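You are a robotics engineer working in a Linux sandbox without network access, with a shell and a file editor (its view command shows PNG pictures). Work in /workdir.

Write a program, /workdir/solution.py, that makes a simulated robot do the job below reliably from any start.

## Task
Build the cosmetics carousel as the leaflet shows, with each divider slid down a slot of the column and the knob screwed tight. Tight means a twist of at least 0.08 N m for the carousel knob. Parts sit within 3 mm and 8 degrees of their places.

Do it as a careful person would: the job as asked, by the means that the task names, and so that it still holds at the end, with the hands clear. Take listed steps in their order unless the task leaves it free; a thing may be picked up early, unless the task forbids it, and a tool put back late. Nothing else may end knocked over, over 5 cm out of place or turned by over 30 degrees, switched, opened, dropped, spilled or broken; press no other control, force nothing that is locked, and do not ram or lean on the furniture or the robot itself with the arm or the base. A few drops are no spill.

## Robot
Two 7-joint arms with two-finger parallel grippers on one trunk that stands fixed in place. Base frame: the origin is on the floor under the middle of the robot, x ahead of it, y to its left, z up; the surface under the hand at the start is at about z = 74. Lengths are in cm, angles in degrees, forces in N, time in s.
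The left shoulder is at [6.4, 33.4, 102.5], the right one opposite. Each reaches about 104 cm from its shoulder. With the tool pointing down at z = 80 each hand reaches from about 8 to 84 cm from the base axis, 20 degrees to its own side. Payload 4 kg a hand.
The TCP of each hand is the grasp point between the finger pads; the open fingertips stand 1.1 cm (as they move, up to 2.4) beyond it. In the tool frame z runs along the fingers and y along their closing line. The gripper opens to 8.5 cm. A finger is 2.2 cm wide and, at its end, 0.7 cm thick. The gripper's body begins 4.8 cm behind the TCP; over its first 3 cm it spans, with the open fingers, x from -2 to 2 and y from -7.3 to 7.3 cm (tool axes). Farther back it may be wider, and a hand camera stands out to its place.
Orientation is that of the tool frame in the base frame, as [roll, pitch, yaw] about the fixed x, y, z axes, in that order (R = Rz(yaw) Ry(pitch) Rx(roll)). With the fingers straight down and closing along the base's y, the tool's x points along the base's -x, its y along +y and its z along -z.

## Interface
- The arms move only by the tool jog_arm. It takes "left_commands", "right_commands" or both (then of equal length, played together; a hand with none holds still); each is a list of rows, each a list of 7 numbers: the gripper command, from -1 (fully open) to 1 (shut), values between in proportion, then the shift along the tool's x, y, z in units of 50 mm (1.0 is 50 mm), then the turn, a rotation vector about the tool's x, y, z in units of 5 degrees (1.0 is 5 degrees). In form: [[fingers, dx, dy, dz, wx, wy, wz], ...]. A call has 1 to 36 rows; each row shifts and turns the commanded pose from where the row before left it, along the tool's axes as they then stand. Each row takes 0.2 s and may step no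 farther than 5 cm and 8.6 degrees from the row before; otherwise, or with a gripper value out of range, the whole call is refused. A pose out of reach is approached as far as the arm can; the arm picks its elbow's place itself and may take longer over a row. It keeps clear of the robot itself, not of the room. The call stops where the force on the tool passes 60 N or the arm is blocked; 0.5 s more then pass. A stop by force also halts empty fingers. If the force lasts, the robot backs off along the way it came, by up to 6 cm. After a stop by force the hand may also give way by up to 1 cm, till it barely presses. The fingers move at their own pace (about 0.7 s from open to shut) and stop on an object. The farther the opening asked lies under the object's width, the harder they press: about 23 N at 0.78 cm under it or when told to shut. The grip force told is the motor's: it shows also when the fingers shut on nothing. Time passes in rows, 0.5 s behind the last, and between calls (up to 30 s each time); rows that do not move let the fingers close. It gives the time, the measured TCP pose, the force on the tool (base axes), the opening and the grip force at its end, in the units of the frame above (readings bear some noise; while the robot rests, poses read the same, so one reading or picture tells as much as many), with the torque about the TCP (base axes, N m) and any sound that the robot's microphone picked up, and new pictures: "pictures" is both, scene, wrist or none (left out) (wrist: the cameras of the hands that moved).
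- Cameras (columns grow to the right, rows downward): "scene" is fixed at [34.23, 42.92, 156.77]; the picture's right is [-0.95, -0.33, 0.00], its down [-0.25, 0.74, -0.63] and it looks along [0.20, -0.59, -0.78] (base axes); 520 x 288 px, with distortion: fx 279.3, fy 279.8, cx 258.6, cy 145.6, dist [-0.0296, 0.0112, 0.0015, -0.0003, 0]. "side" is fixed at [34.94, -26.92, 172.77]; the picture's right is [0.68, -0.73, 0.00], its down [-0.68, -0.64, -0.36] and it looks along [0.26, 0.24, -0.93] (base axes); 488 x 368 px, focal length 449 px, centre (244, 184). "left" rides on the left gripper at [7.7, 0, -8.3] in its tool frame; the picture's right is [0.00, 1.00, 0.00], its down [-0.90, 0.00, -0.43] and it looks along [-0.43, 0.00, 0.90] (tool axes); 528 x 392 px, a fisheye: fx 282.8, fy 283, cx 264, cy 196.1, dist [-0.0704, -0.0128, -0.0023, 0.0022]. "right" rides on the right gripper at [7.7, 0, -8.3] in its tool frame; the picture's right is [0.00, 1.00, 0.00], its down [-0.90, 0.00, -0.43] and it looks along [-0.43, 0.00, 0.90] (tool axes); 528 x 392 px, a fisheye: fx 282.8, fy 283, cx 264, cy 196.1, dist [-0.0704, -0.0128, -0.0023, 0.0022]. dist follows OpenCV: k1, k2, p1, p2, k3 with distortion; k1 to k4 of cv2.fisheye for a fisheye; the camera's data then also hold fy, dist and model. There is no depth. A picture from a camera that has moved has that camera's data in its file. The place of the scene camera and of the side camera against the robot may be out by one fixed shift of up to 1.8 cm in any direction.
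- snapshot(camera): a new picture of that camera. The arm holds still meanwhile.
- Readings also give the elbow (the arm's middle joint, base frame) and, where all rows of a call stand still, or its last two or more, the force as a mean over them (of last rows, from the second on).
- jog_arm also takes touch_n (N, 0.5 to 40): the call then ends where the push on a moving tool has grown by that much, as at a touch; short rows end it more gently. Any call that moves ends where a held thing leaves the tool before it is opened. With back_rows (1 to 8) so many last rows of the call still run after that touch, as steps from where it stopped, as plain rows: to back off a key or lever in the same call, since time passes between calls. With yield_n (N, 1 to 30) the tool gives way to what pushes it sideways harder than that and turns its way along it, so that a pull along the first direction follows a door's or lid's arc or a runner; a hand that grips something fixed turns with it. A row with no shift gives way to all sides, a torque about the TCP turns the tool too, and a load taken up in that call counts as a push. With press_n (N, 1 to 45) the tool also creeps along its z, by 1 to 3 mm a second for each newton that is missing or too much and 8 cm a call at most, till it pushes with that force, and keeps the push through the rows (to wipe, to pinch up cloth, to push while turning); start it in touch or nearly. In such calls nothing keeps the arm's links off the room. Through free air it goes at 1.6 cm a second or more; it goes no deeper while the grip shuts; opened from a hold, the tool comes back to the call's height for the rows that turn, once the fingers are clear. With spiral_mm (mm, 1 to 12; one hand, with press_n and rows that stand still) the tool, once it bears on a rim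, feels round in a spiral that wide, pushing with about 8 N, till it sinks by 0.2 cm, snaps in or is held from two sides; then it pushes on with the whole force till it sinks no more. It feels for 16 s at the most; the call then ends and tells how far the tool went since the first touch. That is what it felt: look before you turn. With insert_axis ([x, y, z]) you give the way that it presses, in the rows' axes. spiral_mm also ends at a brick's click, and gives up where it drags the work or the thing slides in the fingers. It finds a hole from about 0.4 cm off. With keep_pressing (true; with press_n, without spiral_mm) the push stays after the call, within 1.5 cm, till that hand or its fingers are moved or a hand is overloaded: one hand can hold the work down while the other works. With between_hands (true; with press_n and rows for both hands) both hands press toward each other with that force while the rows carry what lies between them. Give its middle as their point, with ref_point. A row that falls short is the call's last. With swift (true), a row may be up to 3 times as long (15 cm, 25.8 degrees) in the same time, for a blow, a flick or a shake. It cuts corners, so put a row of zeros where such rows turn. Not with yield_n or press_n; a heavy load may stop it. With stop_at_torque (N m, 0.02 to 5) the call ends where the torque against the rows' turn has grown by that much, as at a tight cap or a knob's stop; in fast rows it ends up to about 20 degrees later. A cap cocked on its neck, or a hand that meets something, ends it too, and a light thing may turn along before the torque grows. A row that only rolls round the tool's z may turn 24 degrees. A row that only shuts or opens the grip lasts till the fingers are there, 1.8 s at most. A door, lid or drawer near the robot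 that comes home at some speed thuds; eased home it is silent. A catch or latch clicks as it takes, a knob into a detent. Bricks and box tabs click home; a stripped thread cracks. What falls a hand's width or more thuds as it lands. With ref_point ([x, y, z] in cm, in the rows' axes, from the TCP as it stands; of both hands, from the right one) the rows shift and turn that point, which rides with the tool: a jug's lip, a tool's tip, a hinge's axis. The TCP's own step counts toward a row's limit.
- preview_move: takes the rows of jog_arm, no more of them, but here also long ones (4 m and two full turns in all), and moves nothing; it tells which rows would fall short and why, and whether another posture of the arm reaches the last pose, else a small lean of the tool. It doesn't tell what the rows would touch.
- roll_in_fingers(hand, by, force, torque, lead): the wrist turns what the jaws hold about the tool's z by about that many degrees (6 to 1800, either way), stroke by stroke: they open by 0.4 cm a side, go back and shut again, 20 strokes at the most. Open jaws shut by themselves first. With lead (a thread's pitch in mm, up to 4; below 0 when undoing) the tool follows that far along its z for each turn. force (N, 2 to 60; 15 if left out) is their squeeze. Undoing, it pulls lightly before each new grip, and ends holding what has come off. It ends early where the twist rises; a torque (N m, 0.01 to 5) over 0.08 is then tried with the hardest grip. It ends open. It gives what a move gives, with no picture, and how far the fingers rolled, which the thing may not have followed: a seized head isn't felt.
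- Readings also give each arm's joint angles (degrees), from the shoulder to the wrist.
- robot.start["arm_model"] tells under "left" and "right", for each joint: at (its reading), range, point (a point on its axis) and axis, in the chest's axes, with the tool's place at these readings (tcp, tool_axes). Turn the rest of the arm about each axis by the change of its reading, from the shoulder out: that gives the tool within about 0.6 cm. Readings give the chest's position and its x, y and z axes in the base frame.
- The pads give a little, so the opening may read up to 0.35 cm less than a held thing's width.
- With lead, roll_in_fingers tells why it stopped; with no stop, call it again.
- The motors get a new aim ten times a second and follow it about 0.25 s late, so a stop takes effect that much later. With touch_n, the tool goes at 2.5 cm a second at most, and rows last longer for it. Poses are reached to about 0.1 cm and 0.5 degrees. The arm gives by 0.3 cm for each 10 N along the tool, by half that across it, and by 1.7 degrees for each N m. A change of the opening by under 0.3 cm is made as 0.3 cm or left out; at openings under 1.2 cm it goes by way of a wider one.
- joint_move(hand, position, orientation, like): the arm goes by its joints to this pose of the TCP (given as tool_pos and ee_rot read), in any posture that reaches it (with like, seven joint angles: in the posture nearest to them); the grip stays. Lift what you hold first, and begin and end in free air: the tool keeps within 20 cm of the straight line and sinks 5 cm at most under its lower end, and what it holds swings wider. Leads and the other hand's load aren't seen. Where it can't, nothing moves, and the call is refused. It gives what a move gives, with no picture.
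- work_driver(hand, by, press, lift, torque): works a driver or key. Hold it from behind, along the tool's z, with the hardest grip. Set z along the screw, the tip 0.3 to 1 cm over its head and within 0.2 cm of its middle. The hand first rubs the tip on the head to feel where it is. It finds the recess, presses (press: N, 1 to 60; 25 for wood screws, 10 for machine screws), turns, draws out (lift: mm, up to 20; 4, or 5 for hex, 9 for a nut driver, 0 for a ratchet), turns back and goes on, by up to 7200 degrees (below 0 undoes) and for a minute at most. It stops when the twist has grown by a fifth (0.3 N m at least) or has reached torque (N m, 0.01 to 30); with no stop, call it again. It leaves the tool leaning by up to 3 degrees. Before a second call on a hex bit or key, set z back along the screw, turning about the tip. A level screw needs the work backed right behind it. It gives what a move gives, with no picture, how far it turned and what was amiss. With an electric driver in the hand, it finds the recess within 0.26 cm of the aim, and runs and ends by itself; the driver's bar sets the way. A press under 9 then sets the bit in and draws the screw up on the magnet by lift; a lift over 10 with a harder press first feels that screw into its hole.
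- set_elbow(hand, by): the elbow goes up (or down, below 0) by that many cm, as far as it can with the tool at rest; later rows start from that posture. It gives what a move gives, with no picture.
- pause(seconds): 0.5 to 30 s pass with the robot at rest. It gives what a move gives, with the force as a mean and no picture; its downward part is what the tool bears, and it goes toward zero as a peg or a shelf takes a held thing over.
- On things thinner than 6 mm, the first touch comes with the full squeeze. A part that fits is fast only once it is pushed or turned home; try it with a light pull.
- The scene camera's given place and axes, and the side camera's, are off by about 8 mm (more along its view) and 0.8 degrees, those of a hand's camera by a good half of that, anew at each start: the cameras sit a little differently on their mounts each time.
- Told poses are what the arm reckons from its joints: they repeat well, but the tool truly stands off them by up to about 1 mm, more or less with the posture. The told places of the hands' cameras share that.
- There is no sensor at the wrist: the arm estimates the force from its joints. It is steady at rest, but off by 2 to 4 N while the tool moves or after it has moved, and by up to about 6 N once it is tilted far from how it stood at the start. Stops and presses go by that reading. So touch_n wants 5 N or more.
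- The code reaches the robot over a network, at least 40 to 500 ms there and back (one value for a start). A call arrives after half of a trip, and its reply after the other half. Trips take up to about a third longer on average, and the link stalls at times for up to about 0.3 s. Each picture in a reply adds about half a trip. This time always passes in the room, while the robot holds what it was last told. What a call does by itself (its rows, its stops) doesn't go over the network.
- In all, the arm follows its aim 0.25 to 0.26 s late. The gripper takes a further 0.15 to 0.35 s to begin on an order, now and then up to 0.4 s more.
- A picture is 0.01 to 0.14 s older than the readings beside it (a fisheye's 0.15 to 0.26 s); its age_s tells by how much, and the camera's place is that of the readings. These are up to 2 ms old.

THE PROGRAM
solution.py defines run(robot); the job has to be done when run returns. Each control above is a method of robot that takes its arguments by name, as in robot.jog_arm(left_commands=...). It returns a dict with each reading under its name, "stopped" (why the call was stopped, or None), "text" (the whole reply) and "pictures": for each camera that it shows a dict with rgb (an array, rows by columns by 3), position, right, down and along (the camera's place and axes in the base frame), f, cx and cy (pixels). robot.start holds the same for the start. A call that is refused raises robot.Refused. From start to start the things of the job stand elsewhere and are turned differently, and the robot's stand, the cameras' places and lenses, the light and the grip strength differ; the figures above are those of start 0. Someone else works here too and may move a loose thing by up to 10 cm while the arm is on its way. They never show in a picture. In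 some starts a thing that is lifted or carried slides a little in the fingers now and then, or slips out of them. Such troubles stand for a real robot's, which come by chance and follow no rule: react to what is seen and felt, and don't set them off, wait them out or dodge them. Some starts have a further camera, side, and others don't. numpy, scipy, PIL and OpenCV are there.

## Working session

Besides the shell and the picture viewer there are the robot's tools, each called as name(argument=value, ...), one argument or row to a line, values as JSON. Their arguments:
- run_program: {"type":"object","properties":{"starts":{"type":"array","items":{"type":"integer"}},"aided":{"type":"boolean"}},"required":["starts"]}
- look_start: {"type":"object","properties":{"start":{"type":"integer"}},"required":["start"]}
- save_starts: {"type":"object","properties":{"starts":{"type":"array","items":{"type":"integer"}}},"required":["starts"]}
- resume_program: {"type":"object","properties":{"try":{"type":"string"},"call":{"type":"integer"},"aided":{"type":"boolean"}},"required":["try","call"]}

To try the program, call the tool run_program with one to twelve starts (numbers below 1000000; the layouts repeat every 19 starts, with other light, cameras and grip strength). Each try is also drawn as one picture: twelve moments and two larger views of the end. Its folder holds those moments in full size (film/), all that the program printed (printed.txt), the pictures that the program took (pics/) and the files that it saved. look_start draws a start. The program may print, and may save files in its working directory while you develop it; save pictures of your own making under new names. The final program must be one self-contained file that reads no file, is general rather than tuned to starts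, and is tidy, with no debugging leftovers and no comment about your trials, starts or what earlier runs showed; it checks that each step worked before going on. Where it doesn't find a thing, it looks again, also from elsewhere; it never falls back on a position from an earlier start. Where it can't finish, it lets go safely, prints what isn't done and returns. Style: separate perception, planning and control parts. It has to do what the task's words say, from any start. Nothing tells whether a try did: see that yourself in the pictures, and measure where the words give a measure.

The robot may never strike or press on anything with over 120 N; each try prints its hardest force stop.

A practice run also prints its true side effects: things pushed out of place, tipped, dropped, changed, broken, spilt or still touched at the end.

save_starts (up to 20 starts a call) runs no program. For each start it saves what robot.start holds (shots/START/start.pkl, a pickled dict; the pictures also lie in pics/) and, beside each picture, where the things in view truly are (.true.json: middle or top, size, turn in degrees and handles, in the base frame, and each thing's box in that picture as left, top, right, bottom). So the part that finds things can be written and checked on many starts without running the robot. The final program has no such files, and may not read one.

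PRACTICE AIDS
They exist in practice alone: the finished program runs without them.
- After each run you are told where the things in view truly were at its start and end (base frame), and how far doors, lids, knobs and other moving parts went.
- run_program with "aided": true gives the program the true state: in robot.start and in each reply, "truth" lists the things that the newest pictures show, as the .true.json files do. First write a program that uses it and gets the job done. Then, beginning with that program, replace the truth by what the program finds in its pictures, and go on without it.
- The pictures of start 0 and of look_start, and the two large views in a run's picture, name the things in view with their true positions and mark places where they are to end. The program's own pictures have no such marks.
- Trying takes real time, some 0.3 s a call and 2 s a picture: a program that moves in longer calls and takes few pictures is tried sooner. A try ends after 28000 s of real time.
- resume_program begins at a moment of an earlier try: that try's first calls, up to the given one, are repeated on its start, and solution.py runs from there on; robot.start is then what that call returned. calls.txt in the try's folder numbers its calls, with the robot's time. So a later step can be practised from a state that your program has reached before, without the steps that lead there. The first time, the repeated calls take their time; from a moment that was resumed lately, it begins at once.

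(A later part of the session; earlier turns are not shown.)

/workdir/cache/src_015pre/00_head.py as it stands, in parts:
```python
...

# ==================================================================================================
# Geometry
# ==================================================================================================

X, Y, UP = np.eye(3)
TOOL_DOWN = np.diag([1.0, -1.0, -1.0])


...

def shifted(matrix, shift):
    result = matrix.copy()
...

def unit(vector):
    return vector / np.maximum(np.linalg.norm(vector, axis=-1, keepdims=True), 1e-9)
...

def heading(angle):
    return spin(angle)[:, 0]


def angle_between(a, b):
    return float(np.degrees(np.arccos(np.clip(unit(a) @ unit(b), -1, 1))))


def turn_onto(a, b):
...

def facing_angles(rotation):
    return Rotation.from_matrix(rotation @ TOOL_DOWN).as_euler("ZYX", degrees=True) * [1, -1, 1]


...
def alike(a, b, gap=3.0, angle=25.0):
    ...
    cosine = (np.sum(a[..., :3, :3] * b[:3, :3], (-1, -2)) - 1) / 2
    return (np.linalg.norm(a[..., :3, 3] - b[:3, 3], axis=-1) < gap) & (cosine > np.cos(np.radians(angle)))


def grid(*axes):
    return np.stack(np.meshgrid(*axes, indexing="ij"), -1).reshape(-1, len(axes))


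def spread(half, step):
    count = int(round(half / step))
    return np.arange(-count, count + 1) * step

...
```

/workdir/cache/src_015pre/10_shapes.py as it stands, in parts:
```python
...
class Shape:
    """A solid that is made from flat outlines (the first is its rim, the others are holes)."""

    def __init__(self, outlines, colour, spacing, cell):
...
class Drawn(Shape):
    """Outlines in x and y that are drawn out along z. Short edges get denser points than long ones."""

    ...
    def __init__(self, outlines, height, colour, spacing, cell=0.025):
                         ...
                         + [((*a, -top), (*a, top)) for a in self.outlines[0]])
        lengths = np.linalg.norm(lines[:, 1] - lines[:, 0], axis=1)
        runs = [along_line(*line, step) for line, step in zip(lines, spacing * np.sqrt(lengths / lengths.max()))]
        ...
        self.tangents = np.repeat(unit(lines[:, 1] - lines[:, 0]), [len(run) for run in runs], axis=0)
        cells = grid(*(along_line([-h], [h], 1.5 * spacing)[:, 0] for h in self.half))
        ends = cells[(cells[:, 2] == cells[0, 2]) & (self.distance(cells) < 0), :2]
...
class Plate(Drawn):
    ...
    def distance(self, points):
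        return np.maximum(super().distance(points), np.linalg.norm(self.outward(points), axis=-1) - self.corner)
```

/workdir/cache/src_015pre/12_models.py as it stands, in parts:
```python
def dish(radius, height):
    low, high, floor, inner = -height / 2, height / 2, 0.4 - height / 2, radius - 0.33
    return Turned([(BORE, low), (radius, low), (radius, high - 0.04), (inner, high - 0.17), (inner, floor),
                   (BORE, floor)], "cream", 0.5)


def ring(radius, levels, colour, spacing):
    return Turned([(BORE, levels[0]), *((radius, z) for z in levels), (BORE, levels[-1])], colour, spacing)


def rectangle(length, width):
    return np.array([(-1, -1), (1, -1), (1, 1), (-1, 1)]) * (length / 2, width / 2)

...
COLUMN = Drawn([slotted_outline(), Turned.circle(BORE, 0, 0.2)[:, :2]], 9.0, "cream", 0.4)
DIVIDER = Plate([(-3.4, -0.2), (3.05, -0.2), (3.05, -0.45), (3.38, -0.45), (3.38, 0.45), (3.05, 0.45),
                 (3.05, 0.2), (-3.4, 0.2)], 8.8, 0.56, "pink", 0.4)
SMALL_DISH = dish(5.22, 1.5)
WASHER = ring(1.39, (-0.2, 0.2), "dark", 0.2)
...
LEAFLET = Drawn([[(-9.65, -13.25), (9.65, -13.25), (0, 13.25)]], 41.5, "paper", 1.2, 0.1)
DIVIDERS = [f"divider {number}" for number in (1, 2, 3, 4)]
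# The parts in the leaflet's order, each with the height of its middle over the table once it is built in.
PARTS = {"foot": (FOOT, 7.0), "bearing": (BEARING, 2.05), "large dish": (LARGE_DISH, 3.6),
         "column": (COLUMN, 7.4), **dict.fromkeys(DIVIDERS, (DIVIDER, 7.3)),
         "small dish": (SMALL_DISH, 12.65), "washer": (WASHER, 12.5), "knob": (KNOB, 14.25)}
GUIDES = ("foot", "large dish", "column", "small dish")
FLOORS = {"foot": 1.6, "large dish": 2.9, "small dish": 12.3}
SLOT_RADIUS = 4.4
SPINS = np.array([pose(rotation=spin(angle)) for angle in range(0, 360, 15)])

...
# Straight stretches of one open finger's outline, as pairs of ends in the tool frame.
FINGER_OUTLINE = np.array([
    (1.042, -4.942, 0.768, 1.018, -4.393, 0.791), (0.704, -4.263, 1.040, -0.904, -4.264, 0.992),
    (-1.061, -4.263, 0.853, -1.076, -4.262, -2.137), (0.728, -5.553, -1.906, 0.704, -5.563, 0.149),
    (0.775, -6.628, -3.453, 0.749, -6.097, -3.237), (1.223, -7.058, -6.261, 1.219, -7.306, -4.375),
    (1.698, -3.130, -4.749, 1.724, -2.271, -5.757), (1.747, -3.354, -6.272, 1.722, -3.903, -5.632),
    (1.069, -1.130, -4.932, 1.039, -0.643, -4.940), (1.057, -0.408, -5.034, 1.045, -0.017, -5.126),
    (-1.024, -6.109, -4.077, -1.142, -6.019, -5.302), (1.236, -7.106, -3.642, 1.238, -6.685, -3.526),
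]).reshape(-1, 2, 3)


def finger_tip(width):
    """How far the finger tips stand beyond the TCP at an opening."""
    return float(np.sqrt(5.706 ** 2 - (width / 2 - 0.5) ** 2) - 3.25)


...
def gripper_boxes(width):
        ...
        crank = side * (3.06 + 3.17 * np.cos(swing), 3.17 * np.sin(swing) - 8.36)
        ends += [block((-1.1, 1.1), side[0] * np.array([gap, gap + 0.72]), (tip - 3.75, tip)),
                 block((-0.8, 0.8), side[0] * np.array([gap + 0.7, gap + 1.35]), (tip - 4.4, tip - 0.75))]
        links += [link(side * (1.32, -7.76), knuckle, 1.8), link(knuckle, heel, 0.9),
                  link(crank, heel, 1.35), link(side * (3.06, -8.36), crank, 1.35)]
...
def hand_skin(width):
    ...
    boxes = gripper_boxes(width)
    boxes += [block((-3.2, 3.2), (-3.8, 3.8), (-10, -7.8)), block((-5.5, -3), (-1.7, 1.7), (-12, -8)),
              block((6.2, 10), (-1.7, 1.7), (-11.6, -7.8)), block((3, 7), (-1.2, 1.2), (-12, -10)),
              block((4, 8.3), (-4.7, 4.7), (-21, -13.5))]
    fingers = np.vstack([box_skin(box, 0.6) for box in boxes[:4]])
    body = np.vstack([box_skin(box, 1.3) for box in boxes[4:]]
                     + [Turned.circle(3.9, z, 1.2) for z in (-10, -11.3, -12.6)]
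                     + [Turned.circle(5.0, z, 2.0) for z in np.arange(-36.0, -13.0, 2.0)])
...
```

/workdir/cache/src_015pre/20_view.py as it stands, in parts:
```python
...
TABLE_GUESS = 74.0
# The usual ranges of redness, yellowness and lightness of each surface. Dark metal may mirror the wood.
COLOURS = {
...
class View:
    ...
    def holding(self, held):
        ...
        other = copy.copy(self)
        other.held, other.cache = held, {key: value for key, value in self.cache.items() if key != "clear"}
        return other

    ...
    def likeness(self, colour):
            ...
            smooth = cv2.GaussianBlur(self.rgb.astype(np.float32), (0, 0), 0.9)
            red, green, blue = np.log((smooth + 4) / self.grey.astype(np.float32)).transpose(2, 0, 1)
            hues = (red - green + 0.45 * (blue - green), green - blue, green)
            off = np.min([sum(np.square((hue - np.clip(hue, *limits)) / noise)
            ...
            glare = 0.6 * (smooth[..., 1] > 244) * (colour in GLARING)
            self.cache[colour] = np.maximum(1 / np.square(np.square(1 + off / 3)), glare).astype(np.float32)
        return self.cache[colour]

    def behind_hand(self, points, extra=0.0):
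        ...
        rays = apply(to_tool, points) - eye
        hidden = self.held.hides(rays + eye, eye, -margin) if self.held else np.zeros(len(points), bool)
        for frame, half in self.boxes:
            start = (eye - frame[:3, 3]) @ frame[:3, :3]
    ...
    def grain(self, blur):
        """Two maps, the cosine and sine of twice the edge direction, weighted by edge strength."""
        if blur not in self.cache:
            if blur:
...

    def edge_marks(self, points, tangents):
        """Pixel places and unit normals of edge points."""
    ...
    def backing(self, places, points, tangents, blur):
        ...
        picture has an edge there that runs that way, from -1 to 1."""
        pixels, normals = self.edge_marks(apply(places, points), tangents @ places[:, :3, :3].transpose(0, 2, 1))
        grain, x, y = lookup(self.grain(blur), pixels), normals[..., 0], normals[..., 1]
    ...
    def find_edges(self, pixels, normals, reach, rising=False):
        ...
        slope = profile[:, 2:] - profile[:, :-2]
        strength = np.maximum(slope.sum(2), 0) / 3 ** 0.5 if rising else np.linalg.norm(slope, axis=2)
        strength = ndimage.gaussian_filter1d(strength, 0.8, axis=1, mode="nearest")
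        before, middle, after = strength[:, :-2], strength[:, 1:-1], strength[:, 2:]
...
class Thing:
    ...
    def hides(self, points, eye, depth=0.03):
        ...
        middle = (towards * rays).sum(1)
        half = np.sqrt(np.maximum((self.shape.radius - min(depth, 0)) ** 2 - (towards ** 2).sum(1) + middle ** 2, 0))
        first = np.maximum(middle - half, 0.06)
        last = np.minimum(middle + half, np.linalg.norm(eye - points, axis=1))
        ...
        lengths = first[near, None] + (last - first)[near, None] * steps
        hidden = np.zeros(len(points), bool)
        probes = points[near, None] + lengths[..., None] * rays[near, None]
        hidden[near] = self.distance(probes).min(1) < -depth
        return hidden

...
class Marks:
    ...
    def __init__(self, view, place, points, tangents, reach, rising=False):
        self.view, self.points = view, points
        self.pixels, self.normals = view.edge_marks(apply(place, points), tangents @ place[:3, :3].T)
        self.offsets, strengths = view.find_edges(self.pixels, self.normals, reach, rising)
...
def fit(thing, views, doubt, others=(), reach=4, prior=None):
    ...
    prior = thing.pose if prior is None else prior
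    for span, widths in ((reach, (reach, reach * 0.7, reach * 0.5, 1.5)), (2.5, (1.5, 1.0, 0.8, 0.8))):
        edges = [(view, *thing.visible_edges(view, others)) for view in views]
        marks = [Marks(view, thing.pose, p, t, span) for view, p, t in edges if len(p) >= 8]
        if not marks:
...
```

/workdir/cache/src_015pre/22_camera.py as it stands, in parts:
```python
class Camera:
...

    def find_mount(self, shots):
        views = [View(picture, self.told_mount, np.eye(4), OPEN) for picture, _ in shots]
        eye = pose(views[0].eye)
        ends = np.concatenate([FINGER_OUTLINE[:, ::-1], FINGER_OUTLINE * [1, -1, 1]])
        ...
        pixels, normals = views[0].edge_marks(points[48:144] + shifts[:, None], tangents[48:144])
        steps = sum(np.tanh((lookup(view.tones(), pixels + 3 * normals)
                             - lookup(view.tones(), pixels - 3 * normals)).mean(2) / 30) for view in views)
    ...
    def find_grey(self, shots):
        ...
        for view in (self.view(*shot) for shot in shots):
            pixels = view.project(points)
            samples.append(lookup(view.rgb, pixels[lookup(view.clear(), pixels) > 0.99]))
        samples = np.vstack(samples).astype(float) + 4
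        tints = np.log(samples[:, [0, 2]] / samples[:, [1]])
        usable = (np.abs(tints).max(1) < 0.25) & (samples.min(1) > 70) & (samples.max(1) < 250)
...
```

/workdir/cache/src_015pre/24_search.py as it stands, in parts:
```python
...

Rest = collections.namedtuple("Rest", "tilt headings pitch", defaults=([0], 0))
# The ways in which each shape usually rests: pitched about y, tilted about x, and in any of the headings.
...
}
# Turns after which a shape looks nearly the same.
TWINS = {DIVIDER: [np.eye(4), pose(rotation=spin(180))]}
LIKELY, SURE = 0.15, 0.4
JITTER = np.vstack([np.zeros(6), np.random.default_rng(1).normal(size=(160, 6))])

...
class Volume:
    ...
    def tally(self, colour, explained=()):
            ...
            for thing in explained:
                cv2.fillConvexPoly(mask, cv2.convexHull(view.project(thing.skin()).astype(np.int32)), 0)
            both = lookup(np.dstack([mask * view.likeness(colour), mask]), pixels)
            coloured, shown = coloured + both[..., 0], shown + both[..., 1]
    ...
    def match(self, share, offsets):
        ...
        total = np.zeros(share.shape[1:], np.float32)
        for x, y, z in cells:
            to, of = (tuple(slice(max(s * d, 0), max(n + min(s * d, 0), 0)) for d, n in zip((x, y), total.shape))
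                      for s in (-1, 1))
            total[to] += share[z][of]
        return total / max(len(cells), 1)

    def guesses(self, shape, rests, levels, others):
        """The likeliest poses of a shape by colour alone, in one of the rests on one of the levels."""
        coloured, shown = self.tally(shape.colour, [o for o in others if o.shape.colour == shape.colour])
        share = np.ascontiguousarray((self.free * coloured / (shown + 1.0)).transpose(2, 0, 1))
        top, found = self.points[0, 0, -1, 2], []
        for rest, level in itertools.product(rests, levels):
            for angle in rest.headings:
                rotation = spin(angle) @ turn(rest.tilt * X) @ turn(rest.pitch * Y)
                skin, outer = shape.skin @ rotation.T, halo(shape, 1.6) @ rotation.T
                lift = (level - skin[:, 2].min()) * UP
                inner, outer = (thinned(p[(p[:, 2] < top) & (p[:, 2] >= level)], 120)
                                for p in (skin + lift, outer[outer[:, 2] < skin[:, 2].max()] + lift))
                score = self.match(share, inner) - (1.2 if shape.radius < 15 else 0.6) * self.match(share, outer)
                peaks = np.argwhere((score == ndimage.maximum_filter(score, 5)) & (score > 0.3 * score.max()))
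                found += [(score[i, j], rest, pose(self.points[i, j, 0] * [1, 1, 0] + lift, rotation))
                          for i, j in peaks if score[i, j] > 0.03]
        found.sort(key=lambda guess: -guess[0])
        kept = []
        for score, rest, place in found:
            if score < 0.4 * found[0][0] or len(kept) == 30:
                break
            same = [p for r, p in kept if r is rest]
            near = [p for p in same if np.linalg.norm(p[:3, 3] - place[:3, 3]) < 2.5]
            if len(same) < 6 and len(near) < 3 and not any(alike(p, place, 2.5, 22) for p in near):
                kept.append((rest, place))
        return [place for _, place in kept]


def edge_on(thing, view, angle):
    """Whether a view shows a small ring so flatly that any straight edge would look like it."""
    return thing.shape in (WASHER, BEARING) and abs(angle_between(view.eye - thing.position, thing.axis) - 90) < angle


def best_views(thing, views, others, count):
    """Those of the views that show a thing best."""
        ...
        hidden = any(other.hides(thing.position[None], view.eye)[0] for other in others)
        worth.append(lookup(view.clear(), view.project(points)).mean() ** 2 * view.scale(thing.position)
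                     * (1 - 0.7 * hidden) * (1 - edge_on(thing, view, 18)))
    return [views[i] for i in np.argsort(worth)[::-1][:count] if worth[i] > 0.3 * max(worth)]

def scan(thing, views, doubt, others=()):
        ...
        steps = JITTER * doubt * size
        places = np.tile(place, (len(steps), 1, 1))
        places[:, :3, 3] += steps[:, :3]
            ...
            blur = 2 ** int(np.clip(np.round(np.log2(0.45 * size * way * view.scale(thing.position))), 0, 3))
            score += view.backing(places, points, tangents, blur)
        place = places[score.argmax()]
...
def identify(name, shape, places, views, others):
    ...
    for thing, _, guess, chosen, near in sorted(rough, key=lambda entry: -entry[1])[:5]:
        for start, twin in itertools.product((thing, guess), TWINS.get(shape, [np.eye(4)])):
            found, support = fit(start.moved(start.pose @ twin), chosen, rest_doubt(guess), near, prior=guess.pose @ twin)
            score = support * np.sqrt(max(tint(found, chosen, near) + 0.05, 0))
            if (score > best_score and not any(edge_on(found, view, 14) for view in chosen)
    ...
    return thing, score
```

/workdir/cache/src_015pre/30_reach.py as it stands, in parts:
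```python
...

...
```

```bash
cd /workdir && cat > /tmp/e6.py <<'EOF'
import sys; sys.path.insert(0,'dev')
from ed import ed
ed('00',
'''    return (np.linalg.norm(a[..., :3, 3] - b[:3, 3], axis=-1) < gap) & (cosine > np.cos(np.radians(angle)))
''','''    apart = np.linalg.norm(a[..., :3, 3] - b[:3, 3], axis=-1)
    return (apart < gap) & (cosine > np.cos(np.radians(angle)))
''',
'''def shifted(matrix, shift):''','''def rotate(matrix, directions):
    """Turns directions by a pose, or by each of a stack of poses."""
    return directions @ np.swapaxes(matrix[..., :3, :3], -1, -2)


def shifted(matrix, shift):''',
'''def unit(vector):''','''def spins(angles):
    """A stack of poses that are turned about z."""
    return np.array([pose(rotation=spin(angle)) for angle in angles])


def unit(vector):''',
'''def heading(angle):
    return spin(angle)[:, 0]
''','''def heading(angle):
    return spin(angle)[:, 0]


def upright_at(position, place):
    """An upright pose at a position, with the heading of another pose."""
    return pose(position, spin(bearing_of(place[:3, 0])))
''',
'''def facing_angles(rotation):
''','''def facing_angles(rotation):
    """The azimuth, lean and roll of a tool orientation."""
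''',
'''def grid(*axes):
''','''def grid(*axes):
    """All combinations of the values, one in each row."""
''',
'''def spread(half, step):
''','''def spread(half, step):
    """Even steps from minus half to half."""
''')
ed('10',
'"""Outlines in x and y that are drawn out along z. Short edges get denser points than long ones."""','"""Outlines in x and y that are drawn out along z. Short edges get the denser points."""',
('        lengths = np.linalg.norm(lines','        cells = grid'),
'''        ways = lines[:, 1] - lines[:, 0]
        lengths = np.linalg.norm(ways, axis=1)
        steps = spacing * np.sqrt(lengths / lengths.max())
        runs = [along_line(*line, step) for line, step in zip(lines, steps)]
        self.points = np.vstack(runs)
        self.tangents = np.repeat(unit(ways), [len(run) for run in runs], axis=0)
''',
'''        return np.maximum(super().distance(points), np.linalg.norm(self.outward(points), axis=-1) - self.corner)
''','''        rounded = np.linalg.norm(self.outward(points), axis=-1) - self.corner
        return np.maximum(super().distance(points), rounded)
''',
'''    """A solid that is made from flat outlines (the first is its rim, the others are holes)."""
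''','''    """A solid that is made from flat outlines (the first is its rim, the others are holes). Each
    kind has half sizes, a radius, points on its edges and on its skin, and a signed distance."""
''')
ed('12',
('    return Turned([(BORE, low)','def rectangle'),
'''    return Turned([(BORE, low), (radius, low), (radius, high - 0.04), (inner, high - 0.17),
                   (inner, floor), (BORE, floor)], "cream", 0.5)


def ring(radius, levels, colour, spacing):
    outline = [(BORE, levels[0]), *((radius, z) for z in levels), (BORE, levels[-1])]
    return Turned(outline, colour, spacing)


''',
('DIVIDER = Plate(','SMALL_DISH ='),
'''DIVIDER = Plate([(-3.4, -0.2), (3.05, -0.2), (3.05, -0.45), (3.38, -0.45), (3.38, 0.45),
                 (3.05, 0.45), (3.05, 0.2), (-3.4, 0.2)], 8.8, 0.56, "pink", 0.4)
''',
'''DIVIDERS = [f"divider {number}" for number in (1, 2, 3, 4)]
# The parts in the leaflet's order, each with the height of its middle over the table once it is built in.
''','''
DIVIDERS = [f"divider {number}" for number in (1, 2, 3, 4)]
# The parts in the leaflet's order, each with the height of its middle in the carousel.
''',
'''GUIDES = ("foot", "large dish", "column", "small dish")
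FLOORS =''','''# The parts by which the carousel can be found, and the heights of its level surfaces.
GUIDES = ("foot", "large dish", "column", "small dish")
FLOORS =''',
'SPINS = np.array([pose(rotation=spin(angle)) for angle in range(0, 360, 15)])','SPINS, QUARTERS = spins(range(0, 360, 15)), spins(range(0, 360, 90))',
('FINGER_OUTLINE = np.array([',']).reshape(-1, 2, 3)'),
'''FINGER_OUTLINE = np.array([
    (1.042, -4.942, 0.768, 1.018, -4.393, 0.791),
    (0.704, -4.263, 1.040, -0.904, -4.264, 0.992),
    (-1.061, -4.263, 0.853, -1.076, -4.262, -2.137),
    (0.728, -5.553, -1.906, 0.704, -5.563, 0.149),
    (0.775, -6.628, -3.453, 0.749, -6.097, -3.237),
    (1.223, -7.058, -6.261, 1.219, -7.306, -4.375),
    (1.698, -3.130, -4.749, 1.724, -2.271, -5.757),
    (1.747, -3.354, -6.272, 1.722, -3.903, -5.632),
    (1.069, -1.130, -4.932, 1.039, -0.643, -4.940),
    (1.057, -0.408, -5.034, 1.045, -0.017, -5.126),
    (-1.024, -6.109, -4.077, -1.142, -6.019, -5.302),
    (1.236, -7.106, -3.642, 1.238, -6.685, -3.526),
''',
('        ends += [block((-1.1','        links +='),
'''        ends += [block((-1.1, 1.1), side[0] * (gap + np.array([0, 0.72])), (tip - 3.75, tip)),
                 block((-0.8, 0.8), side[0] * (gap + np.array([0.7, 1.35])),
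                       (tip - 4.4, tip - 0.75))]
''',
('    boxes += [block((-3.2','    fingers = np'),
'''    boxes += [block((-3.2, 3.2), (-3.8, 3.8), (-10, -7.8)),
              block((-5.5, -3), (-1.7, 1.7), (-12, -8)),
              block((6.2, 10), (-1.7, 1.7), (-11.6, -7.8)),
              block((3, 7), (-1.2, 1.2), (-12, -10)),
              block((4, 8.3), (-4.7, 4.7), (-21, -13.5))]
''')
ed('20',
'''# ==================================================================================================


IMAGE_CIRCLE = 272
EDGE_SCALE = 6.0
CHANCE = 0.22
''','''# ==================================================================================================

IMAGE_CIRCLE = 272  # the radius of the fisheye's picture, in pixels
EDGE_SCALE = 6.0  # the step in tone at which an edge is half trusted
CHANCE = 0.22  # the weight that a model's edge point gets on average where it doesn't belong
''',
'# The usual ranges of redness, yellowness and lightness of each surface. Dark metal may mirror the wood.','# Ranges of redness, yellowness and lightness of each surface. Dark metal may mirror the wood.',
'''        other.held, other.cache = held, {key: value for key, value in self.cache.items() if key != "clear"}
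''','''        other.held = held
        other.cache = {key: value for key, value in self.cache.items() if key != "clear"}
''',
'''            red, green, blue = np.log((smooth + 4) / self.grey.astype(np.float32)).transpose(2, 0, 1)
''','''            red, green, blue = cv2.split(np.log((smooth + 4) / self.grey.astype(np.float32)))
''',
'''            self.cache[colour] = np.maximum(1 / np.square(np.square(1 + off / 3)), glare).astype(np.float32)
''','''            match = 1 / np.square(np.square(1 + off / 3))
            self.cache[colour] = np.maximum(match, glare).astype(np.float32)
''',
'''        hidden = self.held.hides(rays + eye, eye, -margin) if self.held else np.zeros(len(points), bool)
''','''        hidden = np.zeros(len(points), bool)
        if self.held:
            hidden |= self.held.hides(rays + eye, eye, -margin)
''',
('        if blur not in self.cache:','    def edge_marks'),
'''        if 0 not in self.cache:
            gx, gy = (cv2.Scharr(self.tones(), -1, *d, scale=1 / 32) for d in ((1, 0), (0, 1)))
            xx, yy, xy = ((a * b).sum(2) for a, b in ((gx, gx), (gy, gy), (gx, gy)))
            self.cache[0] = np.dstack([xx - yy, 2 * xy]) / (xx + yy + EDGE_SCALE ** 2)[..., None]
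        if blur not in self.cache:
            blurred = cv2.GaussianBlur(self.cache[0], (0, 0), blur)
            self.cache[blur] = blurred * np.hypot(1, blur * 0.7)
        return self.cache[blur]

''',
'self.edge_marks(apply(places, points), tangents @ places[:, :3, :3].transpose(0, 2, 1))','self.edge_marks(apply(places, points), rotate(places, tangents))',
'''        strength = np.maximum(slope.sum(2), 0) / 3 ** 0.5 if rising else np.linalg.norm(slope, axis=2)
''','''        if rising:
            strength = np.maximum(slope.sum(2), 0) / 3 ** 0.5
        else:
            strength = np.linalg.norm(slope, axis=2)
''',
'''        half = np.sqrt(np.maximum((self.shape.radius - min(depth, 0)) ** 2 - (towards ** 2).sum(1) + middle ** 2, 0))
''','''        radius = self.shape.radius - min(depth, 0)
        half = np.sqrt(np.maximum(radius ** 2 - (towards ** 2).sum(1) + middle ** 2, 0))
''',
'view.edge_marks(apply(place, points), tangents @ place[:3, :3].T)','view.edge_marks(apply(place, points), rotate(place, tangents))',
'''    for span, widths in ((reach, (reach, reach * 0.7, reach * 0.5, 1.5)), (2.5, (1.5, 1.0, 0.8, 0.8))):
''','''    coarse, fine = (reach, reach * 0.7, reach * 0.5, 1.5), (1.5, 1.0, 0.8, 0.8)
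    for span, widths in ((reach, coarse), (2.5, fine)):
''')
ed('22',
('        steps = sum(np.tanh','            marks = [Marks'),
'''        contrasts = [lookup(view.tones(), pixels + 3 * normals)
                     - lookup(view.tones(), pixels - 3 * normals) for view in views]
        scores = sum(np.tanh(contrast.mean(2) / 30) for contrast in contrasts).mean(1)
        place = pose(shifts[scores.argmax()])
        for reach, widths in ((8, (8, 6, 4)), (6, (4, 3, 3)), (4, (3, 2, 1.5)),
                              (2.5, (1.0, 0.7, 0.5, 0.5))):
''',
'''    def find_mount(self, shots):
''','''    def find_mount(self, shots):
        """Shifts and turns the camera until the fingers' outline lies on their dark edges."""
''')
ed('24',
('Rest = collections','# Turns after which'),
'''# A way to rest: pitched about y, then tilted about x, then turned to any of the headings.
Rest = collections.namedtuple("Rest", "tilt headings pitch", defaults=([0], 0))


def tilted(tilts, step, pitches=(0,)):
    return [Rest(tilt, range(0, 360, step), pitch) for tilt in tilts for pitch in pitches]


# How each shape usually rests.
RESTS = {
    **dict.fromkeys((FOOT, BEARING, WASHER, LARGE_DISH, SMALL_DISH), [Rest(0)]),
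    COLUMN: [Rest(0, range(0, 90, 15)), Rest(90, range(0, 180, 15)), *tilted((25, 45, 65), 20)],
    DIVIDER: [Rest(0, range(0, 180, 15)), Rest(90, range(0, 180, 15))],
    KNOB: [Rest(0), Rest(180), Rest(73, range(0, 360, 30)), Rest(90, range(15, 360, 30))],
    BOARD: [Rest(0, range(-24, 25, 4))],
    LEAFLET: [Rest(90, range(-24, 25, 4))],
}
# How else it may rest after a fall.
TUMBLES = {
    **dict.fromkeys((BEARING, WASHER), tilted((20, 45, 70, 90), 30)),
    **dict.fromkeys((LARGE_DISH, SMALL_DISH), [Rest(180), *tilted((12, 25, 40), 30)]),
    FOOT: tilted((12, 62), 20),
    COLUMN: tilted((12, 78), 20),
    DIVIDER: tilted((0, 20, 40, 60, 77), 15, (0, 45, 90, 135)),
    KNOB: tilted((25, 50, 120, 150), 30),
}
''',
'TWINS = {DIVIDER: [np.eye(4), pose(rotation=spin(180))]}\nLIKELY, SURE = 0.15, 0.4\n','TWINS = {DIVIDER: (0, 180)}\n# The scores from which a find is believed, and from which no better one is sought.\nLIKELY, SURE = 0.15, 0.4\n',
'''                cv2.fillConvexPoly(mask, cv2.convexHull(view.project(thing.skin()).astype(np.int32)), 0)
''','''                corners = view.project(thing.skin()).astype(np.int32)
                cv2.fillConvexPoly(mask, cv2.convexHull(corners), 0)
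''',
('        for x, y, z in cells:','def edge_on('),
'''        for x, y, z in cells:
            to, source = (tuple(slice(max(sign * step, 0), max(size + min(sign * step, 0), 0))
                                for step, size in zip((x, y), total.shape)) for sign in (-1, 1))
            total[to] += share[z][source]
        return total / max(len(cells), 1)

    def peaks(self, share, shape, rotation, level):
        """The places on a level, with their scores, at which a turned shape would cover its colour
        and have none of it round about."""
        skin, outer = shape.skin @ rotation.T, halo(shape, 1.6) @ rotation.T
        lift, top = (level - skin[:, 2].min()) * UP, self.points[0, 0, -1, 2]
        inside, outside = (
            self.match(share, thinned(points[(points[:, 2] < top) & (points[:, 2] >= level)], 120))
            for points in (skin + lift, outer[outer[:, 2] < skin[:, 2].max()] + lift))
        score = inside - (1.2 if shape.radius < 15 else 0.6) * outside
        best = (score == ndimage.maximum_filter(score, 5)) & (score > max(0.3 * score.max(), 0.03))
        return [(score[i, j], pose(self.points[i, j, 0] * [1, 1, 0] + lift, rotation))
                for i, j in np.argwhere(best)]

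    def guesses(self, shape, rests, levels, others):
        """The likeliest poses of a shape by colour alone, in any of the rests and levels."""
        explained = [other for other in others if other.shape.colour == shape.colour]
        coloured, shown = self.tally(shape.colour, explained)
        share = np.ascontiguousarray((self.free * coloured / (shown + 1.0)).transpose(2, 0, 1))
        found, kept = [], []
        for rest, level in itertools.product(rests, levels):
            for angle in rest.headings:
                rotation = spin(angle) @ turn(rest.tilt * X) @ turn(rest.pitch * Y)
                found += [(*peak, rest) for peak in self.peaks(share, shape, rotation, level)]
        found.sort(key=lambda guess: -guess[0])
        for score, place, rest in found:
            if score < 0.4 * found[0][0] or len(kept) == 30:
                break
            same = [p for r, p in kept if r is rest]
            near = [p for p in same if np.linalg.norm(p[:3, 3] - place[:3, 3]) < 2.5]
            if len(same) < 6 and len(near) < 3 and not any(alike(p, place, 2.5, 22) for p in near):
                kept.append((rest, place))
        return [place for _, place in kept]


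''',
'''    return thing.shape in (WASHER, BEARING) and abs(angle_between(view.eye - thing.position, thing.axis) - 90) < angle
''','''    elevation = 90 - angle_between(view.eye - thing.position, thing.axis)
    return thing.shape in (WASHER, BEARING) and abs(elevation) < angle
''',
'''        worth.append(lookup(view.clear(), view.project(points)).mean() ** 2 * view.scale(thing.position)
                     * (1 - 0.7 * hidden) * (1 - edge_on(thing, view, 18)))
''','''        shown = lookup(view.clear(), view.project(points)).mean() * (not edge_on(thing, view, 18))
        worth.append(shown ** 2 * view.scale(thing.position) * (1 - 0.7 * hidden))
''',
('        places = np.tile(place','            score += view.backing'),
'''        places = shifted(np.tile(place, (len(steps), 1, 1)), steps[:, :3])
        turns = Rotation.from_rotvec(steps[:, 3:], degrees=True).as_matrix()
        places[:, :3, :3] = turns @ place[:3, :3]
        score = np.zeros(len(steps))
        for view, points, tangents in edges:
            pixels = 0.45 * size * way * view.scale(thing.position)
            blur = 2 ** int(np.clip(np.round(np.log2(pixels)), 0, 3))
''',
'''        pixels = view.project(points)
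        beside = ~thing.hides(points + 2 * thing.shape.radius * unit(points - view.eye), view.eye, -0.2)
''','''        pixels = view.project(points)
        behind = points + 2 * thing.shape.radius * unit(points - view.eye)
        beside = ~thing.hides(behind, view.eye, -0.2)
''',
('        for start, twin in itertools','            score = support'),
'''        for start, twin in itertools.product((thing, guess), spins(TWINS.get(shape, [0]))):
            found, support = fit(start.moved(start.pose @ twin), chosen, rest_doubt(guess), near,
                                 prior=guess.pose @ twin)
''',
('        steps = 2.4 * rest_doubt','        return max((thing'),
'''        steps = 2.4 * rest_doubt(thing)[0] * QUARTERS[:, :3, 0]
        second = identify(name, shape, [shifted(thing.pose, step) for step in steps], views, others)
''')
EOF
python3 /tmp/e6.py; awk 'length>100{print FILENAME":"FNR": "$0}' src/0*.py src/1*.py src/2[024]*.py; grep -n "SPINS\[::6\]" src/*.py | cut -c1-60
```

```text
src/26_scene.py:136:            return middle @ (SPINS if sh
src/26_scene.py:143:        return middle @ SPINS[::6] @ pos
src/32_plan.py:51:    spins = SPINS[::6] if thing.shape is C
```

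```bash
cd /workdir && cat > src/26_scene.py <<'EOF'
# ==================================================================================================
# Perception: the scene, and the part in the hand
# ==================================================================================================

SEAT_DOUBT = (0.05, 0.05, 0.01, 0.1, 0.1, 1.5)
ROD_DOUBT = np.array([0.2, 0.2, 0.015, 0.1, 0.1, 0.1])


def agrees(a, b, gap, rise, tilt):
    """Whether two poses of a thing agree in level place, height and the line of their axes."""
    upright = abs(a[:3, 2] @ b[:3, 2]) > np.cos(np.radians(tilt))
    return level_gap(a, b) < gap and abs(a[2, 3] - b[2, 3]) < rise and upright


class Cloth:
    """The room that cloth takes beside the board: from where the views agree on a cloth's colour
    at the table, upward as far as they don't show anything else."""

    def __init__(self, views, board):
        self.low, self.cell = np.array([20.0, -90.0, board.position[2] + 1.0]), 1.5
        volume = Volume(views, self.low, self.low + (94, 180, 46), self.cell)
        (blue, shown), (pink, _) = volume.tally("blue"), volume.tally("pink")
        taken = np.maximum(blue, pink) >= 0.55 * shown - 0.1
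        along = (volume.points[:, :, 0] - board.position) @ board.pose[:3, 1]
        base = taken[:, :, 0] & (shown[:, :, 0] > 1.5) & (np.abs(along) > BOARD.half[1])
        taken[:, :, 0] = ndimage.binary_opening(base)
        taken = np.logical_and.accumulate(taken, axis=2)
        self.field = np.full(taken.shape, 99.0)
        if taken.any():
            self.field = (ndimage.distance_transform_edt(~taken) - 0.6) * self.cell

    def distance(self, points):
        cells = np.moveaxis((points - self.low) / self.cell, -1, 0)
        return ndimage.map_coordinates(self.field, cells, order=1, mode="nearest")


class Scene:
    """What is known of the things on the table. A part that is held or lost isn't among them."""

    def __init__(self):
        self.things, self.scenery, self.built = {}, [], []
        self.table, self.survey_views = TABLE_GUESS, []

    def others(self, *names):
        return [thing for thing in self.things.values() if thing.name not in names]

    def distance(self, points, ignore=(), most=4.0):
        """How far points are from the nearest surface, up to a limit."""
        gaps = np.minimum(points[:, 2] - self.table, most)
        for cloth in self.scenery[1:]:
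            gaps = np.minimum(gaps, cloth.distance(points))
        low, high = points.min(0) - most, points.max(0) + most
        for thing in self.others(*ignore):
            nearest = np.clip(thing.position, low, high)
            if np.linalg.norm(thing.position - nearest) < thing.shape.radius:
                local = (points - thing.position) @ thing.pose[:3, :3]
                near = np.flatnonzero(np.all(np.abs(local) < thing.shape.half + most, axis=1))
                gaps[near] = np.minimum(gaps[near], thing.shape.distance(local[near]))
        return gaps

    def bare(self, points):
        """From 0 to 1 for points at table height: did the survey show bare table there?"""
        return np.max([lookup(view.clear() * view.likeness("table"), view.project(points))
                       for view in self.survey_views], axis=0)

    # ------------------------------------------------------------------------------- loose things

    def find_setting(self, views):
        """Finds the board, the leaflet and the cloth. Returns whether the board was seen."""
        volume = Volume(views, (28, -66, self.table + 0.4), (112, 66, self.table + 2), 0.75)
        for name, shape in (("board", BOARD), ("leaflet", LEAFLET)):
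            others = self.others(name)
            guesses = volume.guesses(shape, RESTS[shape], [self.table], others)
            thing, _ = pursue(name, shape, guesses, views, others)
            if thing:
                self.things[name] = thing
        if "board" not in self.things:
            return False
        board = self.things["board"]
        board.pose = upright_at([*board.position[:2], self.table + BOARD.half[2]], board.pose)
        self.scenery = [self.things.get("leaflet", board), Cloth(views, board)]
        self.survey_views = views
        return True

    def find_parts(self, names, views):
        """Searches all round the board for parts, the large ones first."""
        volume = self.volume(views, self.things["board"].position - (3, 0, 0), (36, 56), 0.75)
        for name in sorted(names, key=lambda name: -PARTS[name][0].radius + 9 * (name == "column")):
            thing = self.search(name, volume)
            if thing and name in DIVIDERS and not self.built and abs(thing.axis[2]) > 0.98:
                place = upright_at(thing.position - (DIVIDER.half[2] - 0.9) * UP, thing.pose)
                self.things[f"holder of {name}"] = Thing(f"holder of {name}", HOLDER, place)

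    def volume(self, views, middle, half, cell):
        low, high = middle[:2] - half, middle[:2] + half
        top = max(self.floors(middle, max(half))) + 9.5
        return Volume(views, (*low, self.table + 0.3), (*high, top), cell, self.scenery)

    def floors(self, middle, reach):
        """The heights at which a part may rest near a point: the table's, and the carousel's."""
        tops = [self.table + height for name, height in FLOORS.items() if name in self.built]
        return [self.table + 0.6] + (tops[-2:] if self.by_carousel(middle, reach + 8) else [])

    def search(self, name, volume, hints=()):
        """Looks for a part in a volume, first in its usual rests, and notes it if it is there."""
        shape, others = PARTS[name][0], self.others(name)
        middle = volume.points.mean((0, 1, 2))
        floors, best = self.floors(middle, middle[1] - volume.low[1]), (None, 0.0)
        propped = floors + [self.table + 2.4]
        for rests, levels in ((RESTS[shape], floors), (RESTS[shape] + TUMBLES[shape], propped)):
            guesses = [place for place in volume.guesses(shape, rests, levels, others)
                       if self.upholds(Thing(name, shape, place))]
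            found = pursue(name, shape, [*hints, *guesses], volume.views, others)
            best, hints = found if found[1] > 1.1 * best[1] else best, ()
            if best[1] > SURE:
                break
        return self.note(*best)

    def upholds(self, thing):
        """Whether there is something for a thing to rest on."""
        return self.distance(thing.skin(), [thing.name]).min() < 1.6

    def note(self, thing, score):
        """Takes a find into the scene if it is to be believed, and returns it."""
        if score <= LIKELY or not self.upholds(thing):
            return None
        if angle_between(thing.axis, UP) < 2.5:
            thing.pose[:3, :3] = turn_onto(thing.axis, UP) @ thing.pose[:3, :3]
        self.things[thing.name] = thing
        return thing

    def refind(self, name, views):
        """Finds a part anew in close views, where it was or near by, or else forgets it."""
        old = self.things.pop(name)
        thing, score = identify(name, old.shape, [old.pose], views, self.others())
        if score > SURE and old.shape is not KNOB:
            return self.note(thing, score)
        return self.search(name, self.volume(views, old.position, (15, 15), 0.5), [old.pose])

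    # ------------------------------------------------------------------------------- the carousel

    def by_carousel(self, point, reach):
        return "foot" in self.built and level_gap(self.things["foot"].pose, pose(point)) < reach

    def on_rod(self, thing):
        """Whether a part stands upright round the rod."""
        return "foot" in self.built and agrees(thing.pose, self.things["foot"].pose, 0.5, 10, 15)

    def slots(self):
        """The poses of a divider in each of the column's slots."""
        middle = at_height(self.things["column"].pose, self.table + PARTS[DIVIDERS[0]][1])
        return middle @ QUARTERS @ pose([-SLOT_RADIUS, 0, 0])

    def is_filled(self, slot):
        return any(level_gap(slot, self.things[name].pose) < 2
                   for name in self.built if name in DIVIDERS)

    def seats(self, name):
        """The poses that a part may take in the carousel."""
        shape, height = PARTS[name]
        if "foot" not in self.things:
            return SPINS[:0]
        if shape is DIVIDER:
            return np.array([slot for slot in self.slots() if not self.is_filled(slot)])
        middle = at_height(pose(self.things["foot"].position), self.table + height)
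        return middle @ (SPINS if shape.round else QUARTERS)

    def seat_of(self, name):
        """The seat in which a part is known to lie, or None."""
        if name not in self.things:
            return None
        place = self.things[name].pose
        seats = [seat for seat in self.seats(name) if agrees(place, seat, 0.4, 0.45, 6)]
        return max(seats, key=lambda seat: seat[:3, 0] @ place[:3, 0], default=None)

    def shows(self, name, seat, height, views):
        """Whether the views show a part at its seat, and not stuck up to a height over it."""
        supports = []
        for rise in [0, *np.arange(0.6, height + 0.15, 0.6)]:
            thing = Thing(name, PARTS[name][0], raised(seat, rise))
            thing, support = fit(thing, views, SEAT_DOUBT, self.others(name), 6)
            supports.append(support if level_gap(thing.pose, seat) < 0.45 else 0.0)
        return supports[0] > max(LIKELY, max(supports) - 0.03)

    def move_carousel(self, motion):
        for name in self.built:
            self.things[name] = self.things[name].moved(motion @ self.things[name].pose)

    def find_rod(self, views):
        """Corrects the carousel's place by the tip of its rod. Returns whether that was seen."""
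        place = raised(self.things["foot"].pose, FOOT.half[2] - ROD_TIP.half[2])
        tip, others = Thing("rod", ROD_TIP, place), self.others("foot")
        rough, _ = scan(tip, views, ROD_DOUBT, others)
        found, support = fit(rough, views, ROD_DOUBT, others, prior=place)
        if support > 2 * LIKELY:
            self.move_carousel(pose((found.position - tip.position) * [1, 1, 0]))
        return support > 2 * LIKELY

    def find_body(self, views):
        """Looks round about for the carousel's topmost large part. Returns whether it was seen."""
        guide = self.things[[name for name in self.built if name in GUIDES][-1]]
        reach, others = np.array([15, 15, guide.shape.half[2]]), self.others(*self.built)
        volume = Volume(views, guide.position - reach, guide.position + reach, 0.5, self.scenery)
        guesses = volume.guesses(guide.shape, RESTS[guide.shape][:1], [volume.low[2]], others)
        thing, score = pursue(guide.name, guide.shape, [guide.pose, *guesses], views, others)
        if score > LIKELY:
            self.move_carousel(pose((thing.position - guide.position) * [1, 1, 0]))
        return score > LIKELY

    def find_turn(self, views):
        """Corrects how far the column, with the dividers in it, has turned about the rod."""
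        middle = pose(self.things["foot"].position)
        names = [name for name in self.built if not self.things[name].shape.round]
        for angles, blur in ((spread(44, 2), 2), (spread(3, 0.5), 0)) if names else ():
            motions, score = middle @ spins(angles) @ inverse(middle), -1e-3 * np.abs(angles)
            for view, name in itertools.product(views, names):
                points, tangents = self.things[name].visible_edges(view, self.others(name))
                score += view.backing(motions @ self.things[name].pose, points, tangents, blur)
            self.move_carousel(motions[score.argmax()])

    def find_filled(self, views):
        """Corrects which slots are filled, as the column looks the same after a quarter turn."""
        names, others = [name for name in self.built if name in DIVIDERS], self.others(*DIVIDERS)
        if names:
            scores = [fit(Thing("divider", DIVIDER, slot), views, SEAT_DOUBT, others)[1]
                      + 0.1 * self.is_filled(slot) for slot in self.slots()]
            for name, slot in zip(names, self.slots()[np.argsort(scores)[::-1]]):
                self.things[name].pose = slot

    def find_carousel(self, views):
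        """Finds the carousel anew. Returns whether it was seen."""
        if not self.find_rod(views):
            if not self.find_body(views):
                return False
            self.find_rod(views)
        self.find_turn(views)
        return True


def explained(thing, view, others):
    """How many separate spots of edge, beside its own colour, a thing explains in a view, less
    those that it lacks. Spots count the more, the rarer their direction is."""
    points, tangents = thing.visible_edges(view, others)
    if len(points) < 8:
        return 0.0
    marks = Marks(view, thing.pose, points, tangents, 2.5)
    spots = 1 / (np.linalg.norm(marks.pixels - marks.pixels[:, None], axis=2) < 2.5).sum(1)
    weights = spots / np.sqrt((marks.normals @ marks.normals.T) ** 8 @ spots)
    sides = marks.pixels + np.array([[[3]], [[-3]]]) * marks.normals
    coloured = 0.4 + 0.6 * lookup(view.likeness(thing.shape.colour), sides).max(0)
    evidence = marks.misses(thing.pose, 2.0)[1] * coloured - CHANCE
    return spots.sum() * np.average(evidence, weights=weights)


def find_in_hand(held, view, others):
    """Fits a held thing, given in the tool's frame. The jaws fix it along their closing line, but
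    it may have slid between them, most likely downward, or swung about the pads."""
    others = [other.moved(inverse(view.tool) @ other.pose) for other in others]
    down = unit(-view.tool[2, :3] * [1, 0, 1])
    across, pivot, view = np.cross(Y, down), apply(inverse(held.pose), PADS), view.in_tool_frame()

    def oddness(places):
        slide = places[..., :3, :3] @ pivot + places[..., :3, 3] - PADS
        angle = np.degrees(np.arccos(np.clip(places[..., :3, 2] @ held.axis, -1, 1)))
        fall = slide @ down
        return (np.log1p(np.square(fall / np.where(fall > 0, 0.5, 0.2)))
                + 1.7 * np.log1p(np.square(slide @ across / 0.15))
                + 1.7 * np.log1p(np.square(angle / 2.5)))

    slides, rough = grid(np.arange(-1.2, 3.4, 0.15), spread(0.9, 0.15)) @ [down, across], []
    for angle in (*spread(6, 1.5), *range(-45, -8, 3), *range(9, 46, 3)):
        swung = pose(PADS, turn(angle * Y)) @ pose(-PADS) @ held.pose
        places = shifted(np.tile(swung, (len(slides), 1, 1)), slides)
        points, tangents = held.moved(shifted(swung, 0.5 * down)).visible_edges(view, others, 400)
        evidence = view.backing(places, points, tangents, 2) / (len(points) + 30)
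        score = 60 * evidence - oddness(places)
        rough.append((score.max(), places[score.argmax()]))
    starts = [shifted(held.pose, fall * down) for fall in (0, 0.3, 0.6, 0.9, 1.2)]
    starts += [place for _, place in sorted(rough, key=lambda entry: -entry[0])[:5]]
    doubt = np.diag([0, 0.03, 0, 0.4, 0.75, 0.4])
    swing = np.radians(np.cross(0.75 * Y, held.position - PADS))
    doubt[:3, [0, 2, 4]] = np.c_[0.04 * across, 0.2 * down, swing]
    fits = [fit(held.moved(place), [view], doubt, others)[0] for place in starts]
    return max(fits, key=lambda thing: explained(thing, view, others) - oddness(thing.pose))


EOF
cat > /tmp/e7.py <<'EOF'
import sys; sys.path.insert(0,'dev')
from ed import ed
ed('30',
('        upper, fore = (np.arccos','        x, y, z = (np.sum'),
'''        upper, fore = (np.arccos(np.clip((a * a + length ** 2 - b * b) / (2 * a * length), -1, 1))
                       for a, b in ((self.upper, self.fore), (self.fore, self.upper)))
        slope = (rise - fore)[..., None]
        forearm = unit(way * [1, 1, 0]) * np.cos(slope) + UP * np.sin(slope)
''',
('        """A cost for tool poses that grows','        return np.where(within'),
'''        """A cost for tool poses that grows toward the arm's limits and is infinite beyond."""
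        spare, lean, bend, twist = self.posture(tool)
        across = -np.sign(self.shoulder[1]) * self.azimuth(tool)
        excesses = ((5 - spare, 4), (14 - lean, 30), (bend - 90, 100), (30 - bend, 100),
                    (across - 56, 100))
        cost = (twist / 130) ** 4 + sum(np.maximum(over, 0) ** 2 / ease for over, ease in excesses)
        within = ((spare > 1.0) & (spare < 45) & (lean > 0) & (bend < 110) & (np.abs(twist) < 158)
                  & (across < 75))
''',
'''        hand turns the way that keeps its twist in range; azimuth is that of the start, unwrapped."""''','''        hand turns the way that keeps its twist in range, from the start's unwrapped azimuth."""''',
'''            rows = max(np.linalg.norm(shift) / step, (np.hypot(*change[:2]) + abs(change[2])) / turn_step)
''','''            turned = np.hypot(*change[:2]) + abs(change[2])
            rows = max(np.linalg.norm(shift) / step, turned / turn_step)
''')
EOF
python3 /tmp/e7.py; awk 'length>100{print FILENAME":"FNR": "$0}' src/2*.py src/30*.py
```

```text
(no output)
```

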